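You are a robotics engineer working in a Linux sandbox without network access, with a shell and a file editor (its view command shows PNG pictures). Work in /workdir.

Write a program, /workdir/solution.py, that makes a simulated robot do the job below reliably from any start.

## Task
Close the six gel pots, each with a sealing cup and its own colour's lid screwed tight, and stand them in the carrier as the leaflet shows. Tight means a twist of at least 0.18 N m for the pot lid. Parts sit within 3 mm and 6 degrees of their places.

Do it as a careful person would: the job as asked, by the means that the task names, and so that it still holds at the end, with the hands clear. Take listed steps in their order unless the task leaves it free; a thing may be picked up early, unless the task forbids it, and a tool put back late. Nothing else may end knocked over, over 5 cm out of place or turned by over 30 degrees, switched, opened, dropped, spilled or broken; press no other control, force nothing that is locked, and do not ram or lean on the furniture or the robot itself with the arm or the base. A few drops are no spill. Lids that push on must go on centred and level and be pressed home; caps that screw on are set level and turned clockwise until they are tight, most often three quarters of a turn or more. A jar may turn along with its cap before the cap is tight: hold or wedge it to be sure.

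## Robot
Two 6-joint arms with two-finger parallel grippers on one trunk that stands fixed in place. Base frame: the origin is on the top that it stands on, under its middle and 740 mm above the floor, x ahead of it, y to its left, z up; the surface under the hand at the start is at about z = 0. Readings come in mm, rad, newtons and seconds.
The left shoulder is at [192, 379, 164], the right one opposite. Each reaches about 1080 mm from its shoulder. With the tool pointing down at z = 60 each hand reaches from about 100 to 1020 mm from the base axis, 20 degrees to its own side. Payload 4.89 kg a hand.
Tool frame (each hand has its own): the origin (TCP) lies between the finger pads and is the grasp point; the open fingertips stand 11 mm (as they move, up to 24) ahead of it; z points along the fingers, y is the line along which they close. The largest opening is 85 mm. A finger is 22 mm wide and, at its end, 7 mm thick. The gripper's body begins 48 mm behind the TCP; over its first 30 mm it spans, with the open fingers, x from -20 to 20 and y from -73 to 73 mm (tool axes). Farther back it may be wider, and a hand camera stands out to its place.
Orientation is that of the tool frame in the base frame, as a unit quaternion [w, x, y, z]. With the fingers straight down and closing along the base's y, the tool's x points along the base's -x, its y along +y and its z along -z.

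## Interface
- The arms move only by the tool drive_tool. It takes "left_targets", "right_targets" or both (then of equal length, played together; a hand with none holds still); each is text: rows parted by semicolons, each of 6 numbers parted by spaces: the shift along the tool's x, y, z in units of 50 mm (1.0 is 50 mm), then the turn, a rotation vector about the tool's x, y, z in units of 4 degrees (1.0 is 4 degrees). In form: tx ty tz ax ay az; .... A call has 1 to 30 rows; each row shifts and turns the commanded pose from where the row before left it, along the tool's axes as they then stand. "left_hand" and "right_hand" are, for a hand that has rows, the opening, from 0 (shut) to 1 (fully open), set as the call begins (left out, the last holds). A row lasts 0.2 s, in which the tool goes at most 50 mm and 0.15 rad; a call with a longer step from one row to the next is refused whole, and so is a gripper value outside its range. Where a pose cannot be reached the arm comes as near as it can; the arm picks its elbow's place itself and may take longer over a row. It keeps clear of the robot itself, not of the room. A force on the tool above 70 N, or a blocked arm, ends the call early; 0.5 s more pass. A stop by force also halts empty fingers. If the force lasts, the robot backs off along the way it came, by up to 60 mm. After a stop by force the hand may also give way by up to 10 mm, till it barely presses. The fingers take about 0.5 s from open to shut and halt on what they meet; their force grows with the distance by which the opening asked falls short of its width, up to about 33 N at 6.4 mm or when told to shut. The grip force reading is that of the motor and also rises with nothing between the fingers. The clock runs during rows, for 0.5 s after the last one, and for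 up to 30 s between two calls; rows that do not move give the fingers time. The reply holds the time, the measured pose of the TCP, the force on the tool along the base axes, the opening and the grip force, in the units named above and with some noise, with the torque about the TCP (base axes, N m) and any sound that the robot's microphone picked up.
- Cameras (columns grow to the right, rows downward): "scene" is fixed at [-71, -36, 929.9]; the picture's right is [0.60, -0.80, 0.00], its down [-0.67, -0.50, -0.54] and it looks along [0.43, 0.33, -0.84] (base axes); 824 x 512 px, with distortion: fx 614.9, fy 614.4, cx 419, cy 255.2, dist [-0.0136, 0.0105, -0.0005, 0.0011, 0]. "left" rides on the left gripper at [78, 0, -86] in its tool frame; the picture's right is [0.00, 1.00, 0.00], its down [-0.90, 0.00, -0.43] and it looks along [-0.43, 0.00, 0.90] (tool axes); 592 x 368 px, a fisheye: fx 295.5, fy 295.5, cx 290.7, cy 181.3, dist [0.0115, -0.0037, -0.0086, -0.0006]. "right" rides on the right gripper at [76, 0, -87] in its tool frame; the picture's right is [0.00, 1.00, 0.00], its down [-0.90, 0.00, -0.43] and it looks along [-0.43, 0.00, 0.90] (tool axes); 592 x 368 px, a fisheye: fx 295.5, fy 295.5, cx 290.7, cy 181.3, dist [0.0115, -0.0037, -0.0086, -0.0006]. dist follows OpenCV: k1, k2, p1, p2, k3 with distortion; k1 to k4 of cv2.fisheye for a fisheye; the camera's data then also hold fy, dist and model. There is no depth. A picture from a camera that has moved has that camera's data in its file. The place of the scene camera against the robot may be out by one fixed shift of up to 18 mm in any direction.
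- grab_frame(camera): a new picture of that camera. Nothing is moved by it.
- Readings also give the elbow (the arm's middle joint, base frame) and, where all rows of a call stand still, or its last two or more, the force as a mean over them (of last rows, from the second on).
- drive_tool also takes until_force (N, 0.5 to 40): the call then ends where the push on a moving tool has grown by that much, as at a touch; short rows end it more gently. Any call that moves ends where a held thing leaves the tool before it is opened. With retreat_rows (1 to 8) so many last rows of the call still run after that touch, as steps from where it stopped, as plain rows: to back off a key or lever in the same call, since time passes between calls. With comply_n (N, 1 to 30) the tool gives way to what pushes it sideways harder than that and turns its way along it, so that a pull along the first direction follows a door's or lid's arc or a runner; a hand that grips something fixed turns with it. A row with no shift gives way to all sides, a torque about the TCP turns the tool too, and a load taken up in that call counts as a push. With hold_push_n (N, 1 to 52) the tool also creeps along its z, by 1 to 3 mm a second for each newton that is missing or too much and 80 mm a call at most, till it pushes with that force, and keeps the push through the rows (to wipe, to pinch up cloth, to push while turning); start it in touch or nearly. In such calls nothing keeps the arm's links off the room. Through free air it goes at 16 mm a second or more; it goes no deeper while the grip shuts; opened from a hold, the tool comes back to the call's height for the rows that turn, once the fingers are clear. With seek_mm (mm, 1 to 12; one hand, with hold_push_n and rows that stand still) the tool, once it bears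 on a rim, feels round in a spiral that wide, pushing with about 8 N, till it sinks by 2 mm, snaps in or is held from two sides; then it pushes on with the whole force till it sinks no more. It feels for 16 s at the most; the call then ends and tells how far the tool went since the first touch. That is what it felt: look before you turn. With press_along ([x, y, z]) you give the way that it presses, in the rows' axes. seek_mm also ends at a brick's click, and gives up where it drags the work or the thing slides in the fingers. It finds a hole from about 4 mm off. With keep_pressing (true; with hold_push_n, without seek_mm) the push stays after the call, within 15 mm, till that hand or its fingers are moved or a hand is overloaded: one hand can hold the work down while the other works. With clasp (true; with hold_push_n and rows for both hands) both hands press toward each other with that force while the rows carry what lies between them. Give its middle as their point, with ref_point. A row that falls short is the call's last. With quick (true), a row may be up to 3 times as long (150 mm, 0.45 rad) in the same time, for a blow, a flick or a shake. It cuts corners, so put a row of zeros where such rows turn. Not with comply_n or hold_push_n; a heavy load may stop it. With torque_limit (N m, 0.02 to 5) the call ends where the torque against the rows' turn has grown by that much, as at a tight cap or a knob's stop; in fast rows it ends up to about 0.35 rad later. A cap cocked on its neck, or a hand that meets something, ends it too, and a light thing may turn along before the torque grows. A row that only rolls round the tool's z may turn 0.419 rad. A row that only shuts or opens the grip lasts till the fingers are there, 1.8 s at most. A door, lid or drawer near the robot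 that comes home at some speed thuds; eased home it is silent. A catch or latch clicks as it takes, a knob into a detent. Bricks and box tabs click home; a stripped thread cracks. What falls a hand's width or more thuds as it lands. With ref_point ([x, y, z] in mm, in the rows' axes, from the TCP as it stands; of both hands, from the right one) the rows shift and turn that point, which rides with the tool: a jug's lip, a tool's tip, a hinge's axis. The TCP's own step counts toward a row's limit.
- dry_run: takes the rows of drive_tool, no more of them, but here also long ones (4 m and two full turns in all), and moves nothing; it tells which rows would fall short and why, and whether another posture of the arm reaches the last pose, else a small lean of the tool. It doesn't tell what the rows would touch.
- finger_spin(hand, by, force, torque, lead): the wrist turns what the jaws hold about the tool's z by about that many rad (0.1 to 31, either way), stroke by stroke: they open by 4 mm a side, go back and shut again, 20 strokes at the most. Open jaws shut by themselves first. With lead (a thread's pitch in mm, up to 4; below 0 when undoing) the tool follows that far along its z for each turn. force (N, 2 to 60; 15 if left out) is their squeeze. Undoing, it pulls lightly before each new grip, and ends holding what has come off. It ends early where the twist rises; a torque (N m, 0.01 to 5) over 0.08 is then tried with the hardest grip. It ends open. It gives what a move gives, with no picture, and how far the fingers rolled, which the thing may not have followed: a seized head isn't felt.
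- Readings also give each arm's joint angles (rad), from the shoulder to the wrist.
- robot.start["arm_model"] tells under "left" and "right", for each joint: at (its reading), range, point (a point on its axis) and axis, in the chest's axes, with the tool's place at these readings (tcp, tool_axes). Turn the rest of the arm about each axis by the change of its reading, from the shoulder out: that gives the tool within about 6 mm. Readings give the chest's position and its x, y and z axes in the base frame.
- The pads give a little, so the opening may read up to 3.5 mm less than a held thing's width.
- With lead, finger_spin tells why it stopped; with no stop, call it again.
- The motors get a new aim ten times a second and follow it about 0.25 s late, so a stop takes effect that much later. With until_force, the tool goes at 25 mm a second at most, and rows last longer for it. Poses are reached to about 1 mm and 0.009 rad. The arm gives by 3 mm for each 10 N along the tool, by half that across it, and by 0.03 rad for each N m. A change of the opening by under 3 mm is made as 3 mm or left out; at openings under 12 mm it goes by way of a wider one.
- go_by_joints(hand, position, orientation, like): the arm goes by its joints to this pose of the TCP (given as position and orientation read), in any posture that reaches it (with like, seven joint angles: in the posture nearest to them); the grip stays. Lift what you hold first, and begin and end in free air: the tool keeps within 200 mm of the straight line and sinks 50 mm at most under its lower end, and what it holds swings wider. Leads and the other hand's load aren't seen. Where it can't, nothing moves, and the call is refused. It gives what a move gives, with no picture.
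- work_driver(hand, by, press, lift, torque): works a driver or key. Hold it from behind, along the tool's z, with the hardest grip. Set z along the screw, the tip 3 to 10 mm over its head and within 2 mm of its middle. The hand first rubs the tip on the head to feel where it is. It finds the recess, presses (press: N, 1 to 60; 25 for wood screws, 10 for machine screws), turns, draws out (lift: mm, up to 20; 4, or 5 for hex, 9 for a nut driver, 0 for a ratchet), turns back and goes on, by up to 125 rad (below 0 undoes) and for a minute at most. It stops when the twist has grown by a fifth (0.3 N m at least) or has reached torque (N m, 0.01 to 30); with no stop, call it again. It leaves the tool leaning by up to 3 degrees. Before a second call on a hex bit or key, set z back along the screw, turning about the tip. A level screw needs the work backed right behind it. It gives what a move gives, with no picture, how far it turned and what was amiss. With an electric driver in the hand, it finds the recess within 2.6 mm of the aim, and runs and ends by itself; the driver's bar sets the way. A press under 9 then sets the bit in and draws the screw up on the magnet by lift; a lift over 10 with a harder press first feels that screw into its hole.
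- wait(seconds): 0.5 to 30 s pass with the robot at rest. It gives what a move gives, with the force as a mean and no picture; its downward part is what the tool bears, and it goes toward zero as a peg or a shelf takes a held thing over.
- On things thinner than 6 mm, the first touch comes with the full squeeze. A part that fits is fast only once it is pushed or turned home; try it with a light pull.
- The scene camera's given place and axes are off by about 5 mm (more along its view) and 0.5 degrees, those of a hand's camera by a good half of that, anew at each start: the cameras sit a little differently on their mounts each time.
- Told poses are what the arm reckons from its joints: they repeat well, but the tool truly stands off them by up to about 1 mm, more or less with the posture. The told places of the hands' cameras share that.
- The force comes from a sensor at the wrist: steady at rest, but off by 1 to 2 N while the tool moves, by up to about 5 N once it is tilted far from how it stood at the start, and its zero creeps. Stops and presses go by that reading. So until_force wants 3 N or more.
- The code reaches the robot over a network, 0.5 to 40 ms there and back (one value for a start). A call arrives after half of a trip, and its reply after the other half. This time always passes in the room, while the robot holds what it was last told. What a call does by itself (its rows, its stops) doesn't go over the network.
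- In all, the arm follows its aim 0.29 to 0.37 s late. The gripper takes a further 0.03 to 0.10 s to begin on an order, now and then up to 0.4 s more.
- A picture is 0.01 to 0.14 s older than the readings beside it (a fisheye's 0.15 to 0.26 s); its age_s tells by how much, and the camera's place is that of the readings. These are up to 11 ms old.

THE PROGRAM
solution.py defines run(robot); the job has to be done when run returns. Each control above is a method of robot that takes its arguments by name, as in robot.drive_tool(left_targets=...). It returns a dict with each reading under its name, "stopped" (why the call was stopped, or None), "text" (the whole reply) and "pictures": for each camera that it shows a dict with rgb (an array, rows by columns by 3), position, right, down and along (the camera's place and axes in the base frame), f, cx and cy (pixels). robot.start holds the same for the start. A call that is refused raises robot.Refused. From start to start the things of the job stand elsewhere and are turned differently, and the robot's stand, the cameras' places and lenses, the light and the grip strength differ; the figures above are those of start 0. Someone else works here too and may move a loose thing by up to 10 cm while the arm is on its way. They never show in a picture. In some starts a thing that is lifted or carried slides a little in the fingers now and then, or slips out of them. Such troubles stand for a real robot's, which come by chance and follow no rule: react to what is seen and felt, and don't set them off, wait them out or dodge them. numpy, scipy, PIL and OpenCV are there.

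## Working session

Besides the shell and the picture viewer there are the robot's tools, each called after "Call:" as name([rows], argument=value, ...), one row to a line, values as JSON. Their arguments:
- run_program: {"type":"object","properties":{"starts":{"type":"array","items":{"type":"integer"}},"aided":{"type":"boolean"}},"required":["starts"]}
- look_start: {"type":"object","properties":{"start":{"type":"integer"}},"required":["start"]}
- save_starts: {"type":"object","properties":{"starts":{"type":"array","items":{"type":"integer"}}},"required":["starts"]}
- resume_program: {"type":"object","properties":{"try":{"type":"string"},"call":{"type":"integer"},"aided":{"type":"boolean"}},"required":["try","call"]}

Start 0 reads:
clock: 0.0
left_position: [350.3, 900.1, 299.7]
left_orientation: [0.0, 0.0, 1.0, 0.0]
left_ft_force: [0.0, 0.0, 0.0]
left_ft_torque: [0.0, 0.0, 0.0]
left_finger_gap: 85.1
left_finger_force: 0.0
left_joint angles: [-1.269, 0.129, 0.0, 1.553, 1.682, 1.571, -1.269]
left_elbow: [83.1, 470.0, 584.9]
right_position: [385.5, 50.2, 306.1]
right_orientation: [0.0, 0.0, 1.0, 0.0]
right_ft_force: [0.0, 0.0, 0.0]
right_ft_torque: [0.0, 0.0, 0.0]
right_finger_gap: 85.1
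right_finger_force: 0.0
right_joint angles: [0.728, 0.154, 0.0, 1.508, 1.663, 1.571, 0.728]
right_elbow: [104.0, -371.0, 584.1]
chest position: [-0.1, -0.0, 164.1]
chest axes: [[1.0, 0.0, 0.0], [0.0, 1.0, 0.0], [0.0, 0.0, 1.0]]
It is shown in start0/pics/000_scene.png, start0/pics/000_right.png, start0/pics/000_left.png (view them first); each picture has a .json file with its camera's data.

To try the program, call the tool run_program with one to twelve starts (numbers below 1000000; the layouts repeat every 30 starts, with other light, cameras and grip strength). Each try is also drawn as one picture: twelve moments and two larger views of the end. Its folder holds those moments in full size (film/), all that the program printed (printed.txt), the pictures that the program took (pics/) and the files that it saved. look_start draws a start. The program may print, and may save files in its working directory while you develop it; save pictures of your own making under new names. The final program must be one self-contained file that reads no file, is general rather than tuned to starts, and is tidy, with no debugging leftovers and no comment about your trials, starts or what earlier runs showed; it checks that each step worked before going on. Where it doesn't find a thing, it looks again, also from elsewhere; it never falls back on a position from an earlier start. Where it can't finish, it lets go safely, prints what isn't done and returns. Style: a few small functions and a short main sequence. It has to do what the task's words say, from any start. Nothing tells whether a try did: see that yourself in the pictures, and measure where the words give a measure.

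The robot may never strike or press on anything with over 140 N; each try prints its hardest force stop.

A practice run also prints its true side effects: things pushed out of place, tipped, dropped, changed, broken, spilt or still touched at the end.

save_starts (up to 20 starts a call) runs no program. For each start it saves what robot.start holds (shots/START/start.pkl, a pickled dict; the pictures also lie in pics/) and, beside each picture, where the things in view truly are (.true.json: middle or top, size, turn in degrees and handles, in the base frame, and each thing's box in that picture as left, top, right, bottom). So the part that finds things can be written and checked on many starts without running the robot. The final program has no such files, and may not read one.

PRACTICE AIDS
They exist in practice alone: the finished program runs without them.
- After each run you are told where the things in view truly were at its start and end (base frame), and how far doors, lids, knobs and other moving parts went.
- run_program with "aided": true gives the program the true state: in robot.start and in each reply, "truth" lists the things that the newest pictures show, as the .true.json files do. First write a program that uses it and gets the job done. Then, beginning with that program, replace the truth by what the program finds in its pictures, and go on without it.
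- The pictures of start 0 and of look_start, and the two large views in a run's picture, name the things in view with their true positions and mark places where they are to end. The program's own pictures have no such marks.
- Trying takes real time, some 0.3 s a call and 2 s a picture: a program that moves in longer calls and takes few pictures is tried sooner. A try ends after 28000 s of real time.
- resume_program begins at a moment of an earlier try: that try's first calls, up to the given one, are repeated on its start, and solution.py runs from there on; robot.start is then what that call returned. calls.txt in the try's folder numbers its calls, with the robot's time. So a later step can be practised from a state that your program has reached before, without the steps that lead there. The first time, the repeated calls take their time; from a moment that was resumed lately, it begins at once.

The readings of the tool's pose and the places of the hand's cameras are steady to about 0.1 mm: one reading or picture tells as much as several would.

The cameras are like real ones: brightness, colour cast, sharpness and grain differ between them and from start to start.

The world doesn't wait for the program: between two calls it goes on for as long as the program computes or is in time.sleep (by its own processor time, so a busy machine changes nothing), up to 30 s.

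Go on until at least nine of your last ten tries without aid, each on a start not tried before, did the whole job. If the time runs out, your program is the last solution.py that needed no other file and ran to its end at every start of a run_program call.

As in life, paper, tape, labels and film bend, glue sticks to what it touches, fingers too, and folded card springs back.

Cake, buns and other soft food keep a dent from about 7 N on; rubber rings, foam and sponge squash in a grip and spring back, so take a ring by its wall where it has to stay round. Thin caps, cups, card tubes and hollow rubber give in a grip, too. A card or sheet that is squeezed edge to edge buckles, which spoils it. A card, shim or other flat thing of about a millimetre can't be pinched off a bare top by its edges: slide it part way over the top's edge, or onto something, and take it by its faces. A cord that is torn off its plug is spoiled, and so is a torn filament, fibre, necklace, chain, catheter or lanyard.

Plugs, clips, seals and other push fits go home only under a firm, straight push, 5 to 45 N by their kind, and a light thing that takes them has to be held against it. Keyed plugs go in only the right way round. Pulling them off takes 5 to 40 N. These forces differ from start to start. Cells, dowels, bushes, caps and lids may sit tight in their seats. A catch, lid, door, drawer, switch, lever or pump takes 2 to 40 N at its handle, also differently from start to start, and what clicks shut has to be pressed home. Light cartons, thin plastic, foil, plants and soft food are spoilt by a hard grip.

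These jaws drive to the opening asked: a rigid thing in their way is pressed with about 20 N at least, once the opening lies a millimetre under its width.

```bash
cd /workdir; ls -laR . | head -50; cat start0/pics/*.json; nproc; free -g; python3 -c "import cv2, scipy, numpy; print(cv2.__version__, scipy.__version__, numpy.__version__)"
```

```text
.:
total 16
drwxr-xr-x  4 agent agent 4096 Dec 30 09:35 .
drwxr-xr-x 22 root  root  4096 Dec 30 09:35 ..
drwxr-xr-x  2 agent agent 4096 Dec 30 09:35 pics
drwxr-xr-x  3 agent agent 4096 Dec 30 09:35 start0

./pics:
total 8
drwxr-xr-x 2 agent agent 4096 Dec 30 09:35 .
drwxr-xr-x 4 agent agent 4096 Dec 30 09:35 ..

./start0:
total 12
drwxr-xr-x 3 agent agent 4096 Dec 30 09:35 .
drwxr-xr-x 4 agent agent 4096 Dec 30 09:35 ..
drwxr-xr-x 2 agent agent 4096 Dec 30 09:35 pics

./start0/pics:
total 1256
drwxr-xr-x 2 agent agent   4096 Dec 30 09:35 .
drwxr-xr-x 3 agent agent   4096 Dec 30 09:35 ..
-rw-r--r-- 1 agent agent    271 Jan  1  1970 000_left.json
-rw-r--r-- 1 agent agent 288759 Jan  1  1970 000_left.png
-rw-r--r-- 1 agent agent    269 Jan  1  1970 000_right.json
-rw-r--r-- 1 agent agent 329459 Jan  1  1970 000_right.png
-rw-r--r-- 1 agent agent    272 Jan  1  1970 000_scene.json
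-rw-r--r-- 1 agent agent 639749 Jan  1  1970 000_scene.png
{"position": [272.0, 899.4, 385.5], "right": [-0.0001, 1.0, 0.0014], "down": [0.9021, -0.0004, 0.4315], "along": [0.4315, 0.0013, -0.9021], "f": 295.5, "cx": 290.7, "cy": 181.3, "fy": 295.5, "dist": [0.0115, -0.0037, -0.0086, -0.0006], "model": "fisheye", "age_s": 0.192}{"position": [310.3, 49.6, 392.2], "right": [-0.0013, 1.0, 0.0019], "down": [0.9025, 0.0003, 0.4307], "along": [0.4307, 0.0024, -0.9025], "f": 295.5, "cx": 290.7, "cy": 181.3, "fy": 295.5, "dist": [0.0115, -0.0037, -0.0086, -0.0006], "model": "fisheye", "age_s": 0.236}{"position": [-71.0, -36.0, 929.9], "right": [0.6006, -0.7995, 0.0], "down": [-0.671, -0.504, -0.5438], "along": [0.4348, 0.3266, -0.8392], "f": 614.9, "cx": 419.0, "cy": 255.2, "fy": 614.4, "dist": [-0.0136, 0.0105, -0.0005, 0.0011, 0], "model": "radial", "age_s": 0.122}2
               total        used        free      shared  buff/cache   available
Mem:               3           0           3           0           0           3
Swap:              0           0           0
4.12.0 1.16.1 2.3.5
```

View /workdir/start0/pics/000_scene.png

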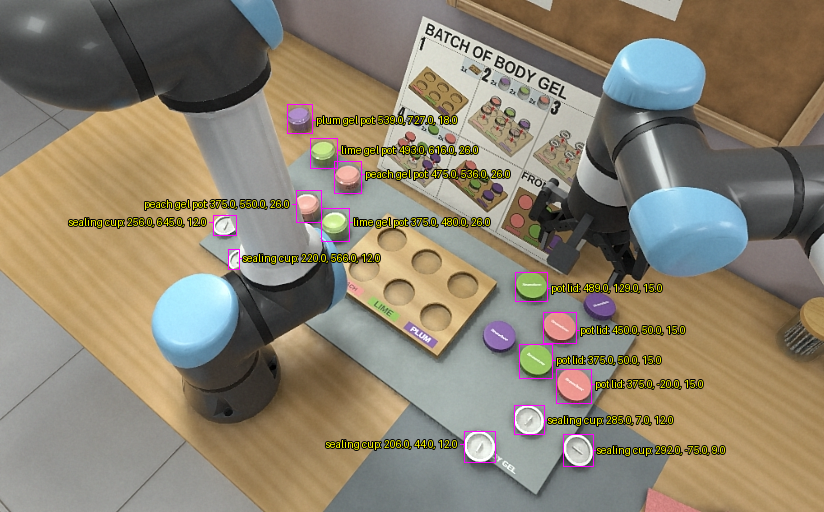

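View /workdir/start0/pics/000_right.png

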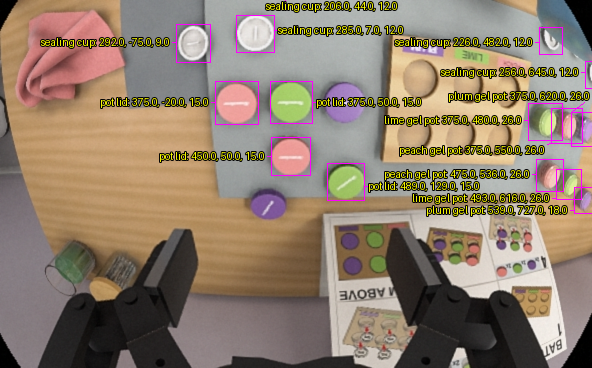

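View /workdir/start0/pics/000_left.png

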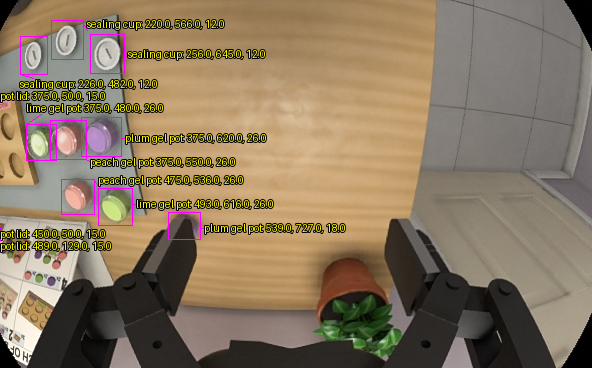

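Call:
save_starts(starts=[0,1,2,3,4,5,6,7,8,9,10,11,12,13,14,15,16,17,18,19])

```text
shots/0: start.pkl, pics/000_scene.true.json, pics/000_right.true.json, pics/000_left.true.json
shots/1: start.pkl, pics/000_scene.true.json, pics/000_right.true.json, pics/000_left.true.json
shots/2: start.pkl, pics/000_scene.true.json, pics/000_right.true.json, pics/000_left.true.json
shots/3: start.pkl, pics/000_scene.true.json, pics/000_right.true.json, pics/000_left.true.json
shots/4: start.pkl, pics/000_scene.true.json, pics/000_right.true.json, pics/000_left.true.json
shots/5: start.pkl, pics/000_scene.true.json, pics/000_right.true.json, pics/000_left.true.json
shots/6: start.pkl, pics/000_scene.true.json, pics/000_right.true.json, pics/000_left.true.json
shots/7: start.pkl, pics/000_scene.true.json, pics/000_right.true.json, pics/000_left.true.json
shots/8: start.pkl, pics/000_scene.true.json, pics/000_right.true.json, pics/000_left.true.json
shots/9: start.pkl, pics/000_scene.true.json, pics/000_right.true.json, pics/000_left.true.json
shots/10: start.pkl, pics/000_scene.true.json, pics/000_right.true.json, pics/000_left.true.json
shots/11: start.pkl, pics/000_scene.true.json, pics/000_right.true.json, pics/000_left.true.json
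shots/12: start.pkl, pics/000_scene.true.json, pics/000_right.true.json, pics/000_left.true.json
shots/13: start.pkl, pics/000_scene.true.json, pics/000_right.true.json, pics/000_left.true.json
shots/14: start.pkl, pics/000_scene.true.json, pics/000_right.true.json, pics/000_left.true.json
shots/15: start.pkl, pics/000_scene.true.json, pics/000_right.true.json, pics/000_left.true.json
shots/16: start.pkl, pics/000_scene.true.json, pics/000_right.true.json, pics/000_left.true.json
shots/17: start.pkl, pics/000_scene.true.json, pics/000_right.true.json, pics/000_left.true.json
shots/18: start.pkl, pics/000_scene.true.json, pics/000_right.true.json, pics/000_left.true.json
shots/19: start.pkl, pics/000_scene.true.json, pics/000_right.true.json, pics/000_left.true.json
```

```bash
cd /workdir; ls -R shots | head -40; ls pics | head; cat shots/0/pics/*scene*.true.json
```

```text
shots:
0
1
10
11
12
13
14
15
16
17
18
19
2
3
4
5
6
7
8
9

shots/0:
pics
start.pkl

shots/0/pics:
000_left.json
000_left.png
000_left.true.json
000_right.json
000_right.png
000_right.true.json
000_scene.json
000_scene.png
000_scene.true.json

shots/1:
pics
start.pkl
{"time_s": 0.0, "things": [{"name": "peach gel pot", "centre": [475.0, 536.0, 26.0], "size": [50.0, 50.0, 36.0], "yaw": -27.0, "tilt": 0, "foot_top_z": [8.0, 44.0], "box": [334, 161, 361, 193]}, {"name": "sealing cup", "centre": [226.0, 482.0, 12.0], "size": [46.0, 46.0, 8.0], "yaw": 17.0, "tilt": 0, "foot_top_z": [8.0, 16.0]}, {"name": "peach gel pot", "centre": [375.0, 550.0, 26.0], "size": [50.0, 50.0, 36.0], "yaw": -90.0, "tilt": 0, "foot_top_z": [8.0, 44.0], "box": [296, 190, 321, 222]}, {"name": "sealing cup", "centre": [285.0, 7.0, 12.0], "size": [46.0, 46.0, 8.0], "yaw": -4.0, "tilt": 0, "foot_top_z": [8.0, 16.0], "box": [514, 405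, 544, 434]}, {"name": "lime gel pot", "centre": [493.0, 616.0, 26.0], "size": [50.0, 50.0, 36.0], "yaw": 161.0, "tilt": 0, "foot_top_z": [8.0, 44.0], "box": [310, 138, 337, 168]}, {"name": "sealing cup", "centre": [220.0, 566.0, 12.0], "size": [46.0, 46.0, 8.0], "yaw": -21.0, "tilt": 0, "foot_top_z": [8.0, 16.0], "box": [228, 249, 239, 269]}, {"name": "lime gel pot", "centre": [375.0, 480.0, 26.0], "size": [50.0, 50.0, 36.0], "yaw": -115.0, "tilt": 0, "foot_top_z": [8.0, 44.0], "box": [320, 208, 349, 240]}, {"name": "sealing cup", "centre": [292.0, -75.0, 9.0], "size": [46.0, 46.0, 8.0], "yaw": -87.0, "tilt": 14, "foot_top_z": [-1.0, 18.0], "box": [563, 434, 593, 466]}, {"name": "plum gel pot", "centre": [539.0, 727.0, 18.0], "size": [50.0, 50.0, 36.0], "yaw": 133.0, "tilt": 0, "foot_top_z": [0.0, 36.0], "box": [287, 104, 312, 133]}, {"name": "sealing cup", "centre": [256.0, 645.0, 12.0], "size": [46.0, 46.0, 8.0], "yaw": -155.0, "tilt": 0, "foot_top_z": [8.0, 16.0], "box": [213, 215, 236, 235]}, {"name": "plum gel pot", "centre": [375.0, 620.0, 26.0], "size": [50.0, 50.0, 36.0], "yaw": -65.0, "tilt": 0, "foot_top_z": [8.0, 44.0]}, {"name": "sealing cup", "centre": [206.0, 44.0, 12.0], "size": [46.0, 46.0, 8.0], "yaw": -175.0, "tilt": 0, "foot_top_z": [8.0, 16.0], "box": [464, 431, 495, 462]}, {"name": "pot lid", "centre": [450.0, 50.0, 15.0], "size": [52.0, 52.0, 13.0], "yaw": -90.0, "tilt": 0, "foot_top_z": [8.0, 21.0], "box": [543, 312, 576, 343]}, {"name": "pot lid", "centre": [375.0, -20.0, 15.0], "size": [52.0, 52.0, 13.0], "yaw": -90.0, "tilt": 0, "foot_top_z": [8.0, 21.0], "box": [556, 369, 591, 403]}, {"name": "pot lid", "centre": [489.0, 129.0, 15.0], "size": [52.0, 52.0, 13.0], "yaw": -51.0, "tilt": 0, "foot_top_z": [8.0, 21.0], "box": [515, 272, 547, 301]},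 {"name": "pot lid", "centre": [375.0, 50.0, 15.0], "size": [52.0, 52.0, 13.0], "yaw": -90.0, "tilt": 0, "foot_top_z": [8.0, 21.0], "box": [519, 344, 552, 378]}]}
```

Call:
save_starts(starts=[20,21,22,23,24,25,26,27,28,29,30,31,32,33,34,35,36,37,38,39])

```text
shots/20: start.pkl, pics/000_scene.true.json, pics/000_right.true.json, pics/000_left.true.json
shots/21: start.pkl, pics/000_scene.true.json, pics/000_right.true.json, pics/000_left.true.json
shots/22: start.pkl, pics/000_scene.true.json, pics/000_right.true.json, pics/000_left.true.json
shots/23: start.pkl, pics/000_scene.true.json, pics/000_right.true.json, pics/000_left.true.json
shots/24: start.pkl, pics/000_scene.true.json, pics/000_right.true.json, pics/000_left.true.json
shots/25: start.pkl, pics/000_scene.true.json, pics/000_right.true.json, pics/000_left.true.json
shots/26: start.pkl, pics/000_scene.true.json, pics/000_right.true.json, pics/000_left.true.json
shots/27: start.pkl, pics/000_scene.true.json, pics/000_right.true.json, pics/000_left.true.json
shots/28: start.pkl, pics/000_scene.true.json, pics/000_right.true.json, pics/000_left.true.json
shots/29: start.pkl, pics/000_scene.true.json, pics/000_right.true.json, pics/000_left.true.json
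shots/30: start.pkl, pics/000_scene.true.json, pics/000_right.true.json, pics/000_left.true.json
shots/31: start.pkl, pics/000_scene.true.json, pics/000_right.true.json, pics/000_left.true.json
shots/32: start.pkl, pics/000_scene.true.json, pics/000_right.true.json, pics/000_left.true.json
shots/33: start.pkl, pics/000_scene.true.json, pics/000_right.true.json, pics/000_left.true.json
shots/34: start.pkl, pics/000_scene.true.json, pics/000_right.true.json, pics/000_left.true.json
shots/35: start.pkl, pics/000_scene.true.json, pics/000_right.true.json, pics/000_left.true.json
shots/36: start.pkl, pics/000_scene.true.json, pics/000_right.true.json, pics/000_left.true.json
shots/37: start.pkl, pics/000_scene.true.json, pics/000_right.true.json, pics/000_left.true.json
shots/38: start.pkl, pics/000_scene.true.json, pics/000_right.true.json, pics/000_left.true.json
shots/39: start.pkl, pics/000_scene.true.json, pics/000_right.true.json, pics/000_left.true.json
```

```bash
cd /workdir; mkdir -p tmp; python3 -c "
import pickle, numpy as np, cv2, json
s=pickle.load(open('shots/0/start.pkl','rb'))
for k,v in s.items():
    if k=='pictures':
        for c,p in v.items(): print(c,{a:(b if a!='rgb' else b.shape) for a,b in p.items()})
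    else: print(k,':',v)
for b in range(0,18,6):
    ims=[cv2.imread(f'shots/{i}/pics/000_scene.png') for i in range(b,b+6)]
    cv2.imwrite(f'tmp/m{b}.png',np.vstack([np.hstack(ims[i:i+2]) for i in (0,2,4)]))
"
```

```text
stopped : None
text : clock: 0.0
left_position: [350.3, 900.1, 299.7]
left_orientation: [0.0, 0.0, 1.0, 0.0]
left_ft_force: [0.0, 0.0, 0.0]
left_ft_torque: [0.0, 0.0, 0.0]
left_finger_gap: 85.1
left_finger_force: 0.0
left_joint angles: [-1.269, 0.129, 0.0, 1.553, 1.682, 1.571, -1.269]
left_elbow: [83.1, 470.0, 584.9]
right_position: [385.5, 50.2, 306.1]
right_orientation: [0.0, 0.0, 1.0, 0.0]
right_ft_force: [0.0, 0.0, 0.0]
right_ft_torque: [0.0, 0.0, 0.0]
right_finger_gap: 85.1
right_finger_force: 0.0
right_joint angles: [0.728, 0.154, 0.0, 1.508, 1.663, 1.571, 0.728]
right_elbow: [104.0, -371.0, 584.1]
chest position: [-0.1, -0.0, 164.1]
chest axes: [[1.0, 0.0, 0.0], [0.0, 1.0, 0.0], [0.0, 0.0, 1.0]]
clock : 0.0
left_position : [350.3, 900.1, 299.7]
left_orientation : [0.0, 0.0, 1.0, 0.0]
left_ft_force : [0.0, 0.0, 0.0]
left_ft_torque : [0.0, 0.0, 0.0]
left_finger_gap : 85.1
left_finger_force : 0.0
left_joint angles : [-1.269, 0.129, 0.0, 1.553, 1.682, 1.571, -1.269]
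left_elbow : [83.1, 470.0, 584.9]
right_position : [385.5, 50.2, 306.1]
right_orientation : [0.0, 0.0, 1.0, 0.0]
right_ft_force : [0.0, 0.0, 0.0]
right_ft_torque : [0.0, 0.0, 0.0]
right_finger_gap : 85.1
right_finger_force : 0.0
right_joint angles : [0.728, 0.154, 0.0, 1.508, 1.663, 1.571, 0.728]
right_elbow : [104.0, -371.0, 584.1]
chest position : [-0.1, -0.0, 164.1]
chest axes : [[1.0, 0.0, 0.0], [0.0, 1.0, 0.0], [0.0, 0.0, 1.0]]
scene {'position': array([-71. , -36. , 929.9]), 'right': array([ 0.6006, -0.7995,  0.    ]), 'down': array([-0.671 , -0.504 , -0.5438]), 'along': array([ 0.4348,  0.3266, -0.8392]), 'f': 614.9, 'cx': 419.0, 'cy': 255.2, 'fy': 614.4, 'dist': array([-0.0136,  0.0105, -0.0005,  0.0011,  0.    ]), 'model': 'radial', 'age_s': 0.122, 'rgb': (512, 824, 3)}
right {'position': array([310.3,  49.6, 392.2]), 'right': array([-0.0013,  1.    ,  0.0019]), 'down': array([9.025e-01, 3.000e-04, 4.307e-01]), 'along': array([ 0.4307,  0.0024, -0.9025]), 'f': 295.5, 'cx': 290.7, 'cy': 181.3, 'fy': 295.5, 'dist': array([ 0.0115, -0.0037, -0.0086, -0.0006]), 'model': 'fisheye', 'age_s': 0.236, 'rgb': (368, 592, 3)}
left {'position': array([272. , 899.4, 385.5]), 'right': array([-1.0e-04,  1.0e+00,  1.4e-03]), 'down': array([ 9.021e-01, -4.000e-04,  4.315e-01]), 'along': array([ 0.4315,  0.0013, -0.9021]), 'f': 295.5, 'cx': 290.7, 'cy': 181.3, 'fy': 295.5, 'dist': array([ 0.0115, -0.0037, -0.0086, -0.0006]), 'model': 'fisheye', 'age_s': 0.192, 'rgb': (368, 592, 3)}
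arm_model : {'left': {'at': [-1.26868, 0.13003, 0.0, 1.55264, 1.6832, 1.57027, -1.26903], 'range': [[-2.96706, 2.96706], [-1.65806, 1.95477], [0.0, 0.0], [0.03491, 2.86234], [-1.15192, 4.76475], [-2.96706, 2.96706], [-3.05433, 3.05433]], 'point': [[60.0, 420.0, 0.0], [191.7, 378.9, 0.0], [191.7, 378.9, 0.0], [83.1, 470.5, 421.5], [199.0, 842.4, 377.7], [320.2, 804.6, 377.7], [350.1, 900.1, 277.7]], 'axis': [[0.0, 0.0, -1.0], [-0.9547, 0.2976, 0.0], [0.0, 0.0, 0.0], [-0.9547, 0.2976, 0.0], [0.9547, -0.2976, 0.0], [0.2976, 0.9547, 0.0005], [-0.0007, -0.0003, 1.0]], 'slides': [False, False, False, False, False, False, False], 'tcp': [350.2, 900.1, 135.7], 'tool_axes': [[-1.0, 0.0004, -0.0007], [0.0004, 1.0, 0.0003], [0.0007, 0.0003, -1.0]]}, 'right': {'at': [0.72833, 0.15411, 0.0, 1.50831, 1.66312, 1.57027, 0.7278], 'range': [[-2.96706, 2.96706], [-1.65806, 1.95477], [0.0, 0.0], [0.03491, 2.86234], [-1.15192, 4.76475], [-2.96706, 2.96706], [-3.05433, 3.05433]], 'point': [[60.0, -420.0, 0.0], [-31.9, -317.0, 0.0], [-31.9, -317.0, 0.0], [104.0, -371.3, 420.0], [395.4, -111.5, 384.1], [310.8, -16.7, 384.1], [385.5, 49.9, 284.2]], 'axis': [[0.0, 0.0, 1.0], [-0.6656, 0.7463, 0.0], [0.0, 0.0, 0.0], [-0.6656, 0.7463, 0.0], [0.6656, -0.7463, 0.0], [-0.7463, -0.6656, -0.0006], [0.0, 0.0008, -1.0]], 'slides': [False, False, False, False, False, False, False], 'tcp': [385.5, 50.0, 142.1], 'tool_axes': [[-1.0, -0.0005, 0.0], [-0.0005, 1.0, 0.0008], [0.0, 0.0008, -1.0]]}}
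```

View /workdir/tmp/m0.png

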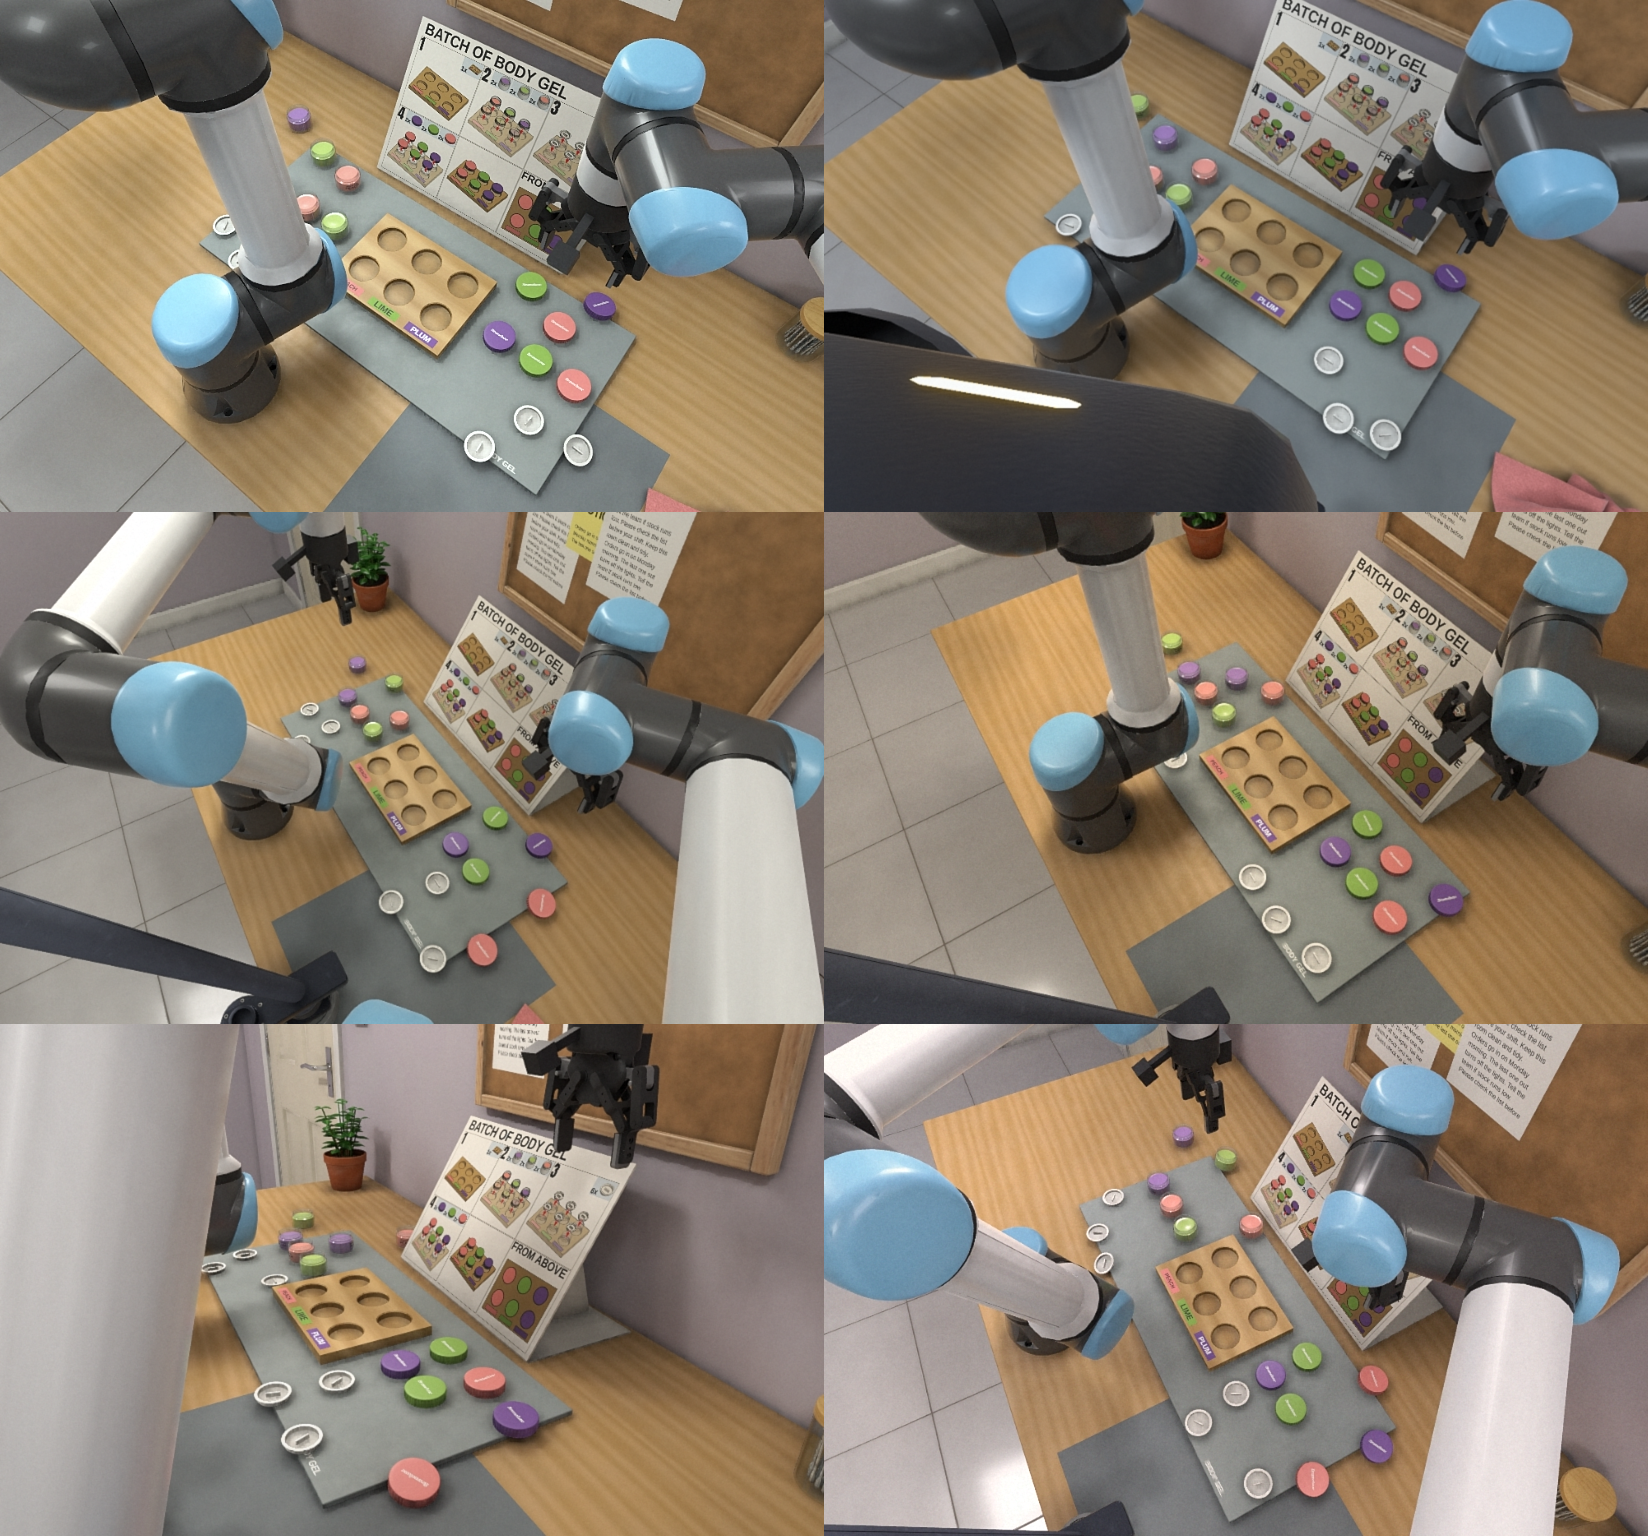

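View /workdir/tmp/m6.png

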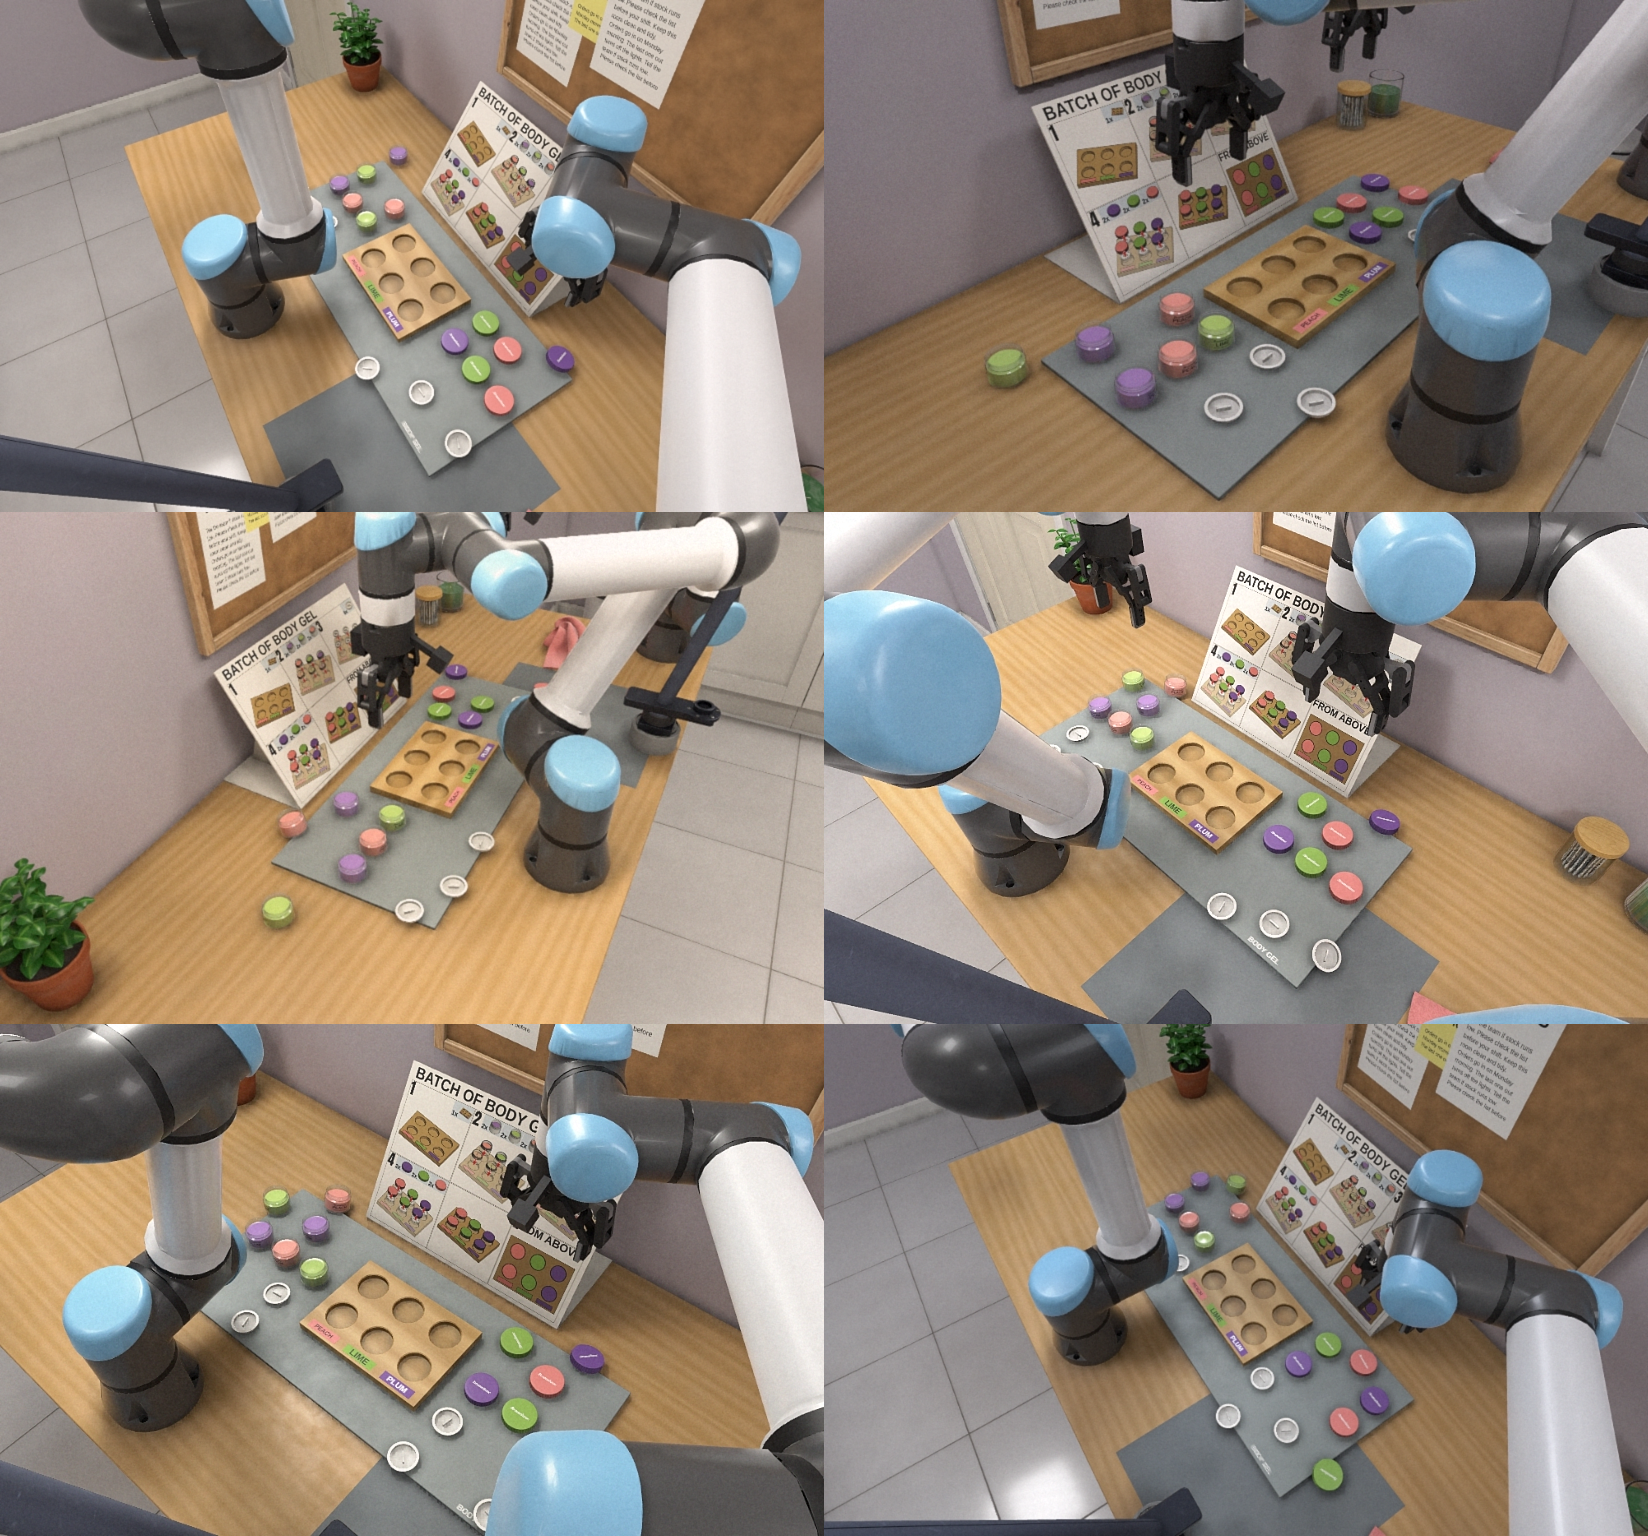

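```bash
cd /workdir; ls; ls tmp
```

```text
pics
shots
start0
tmp
m0.png
m12.png
m6.png
```

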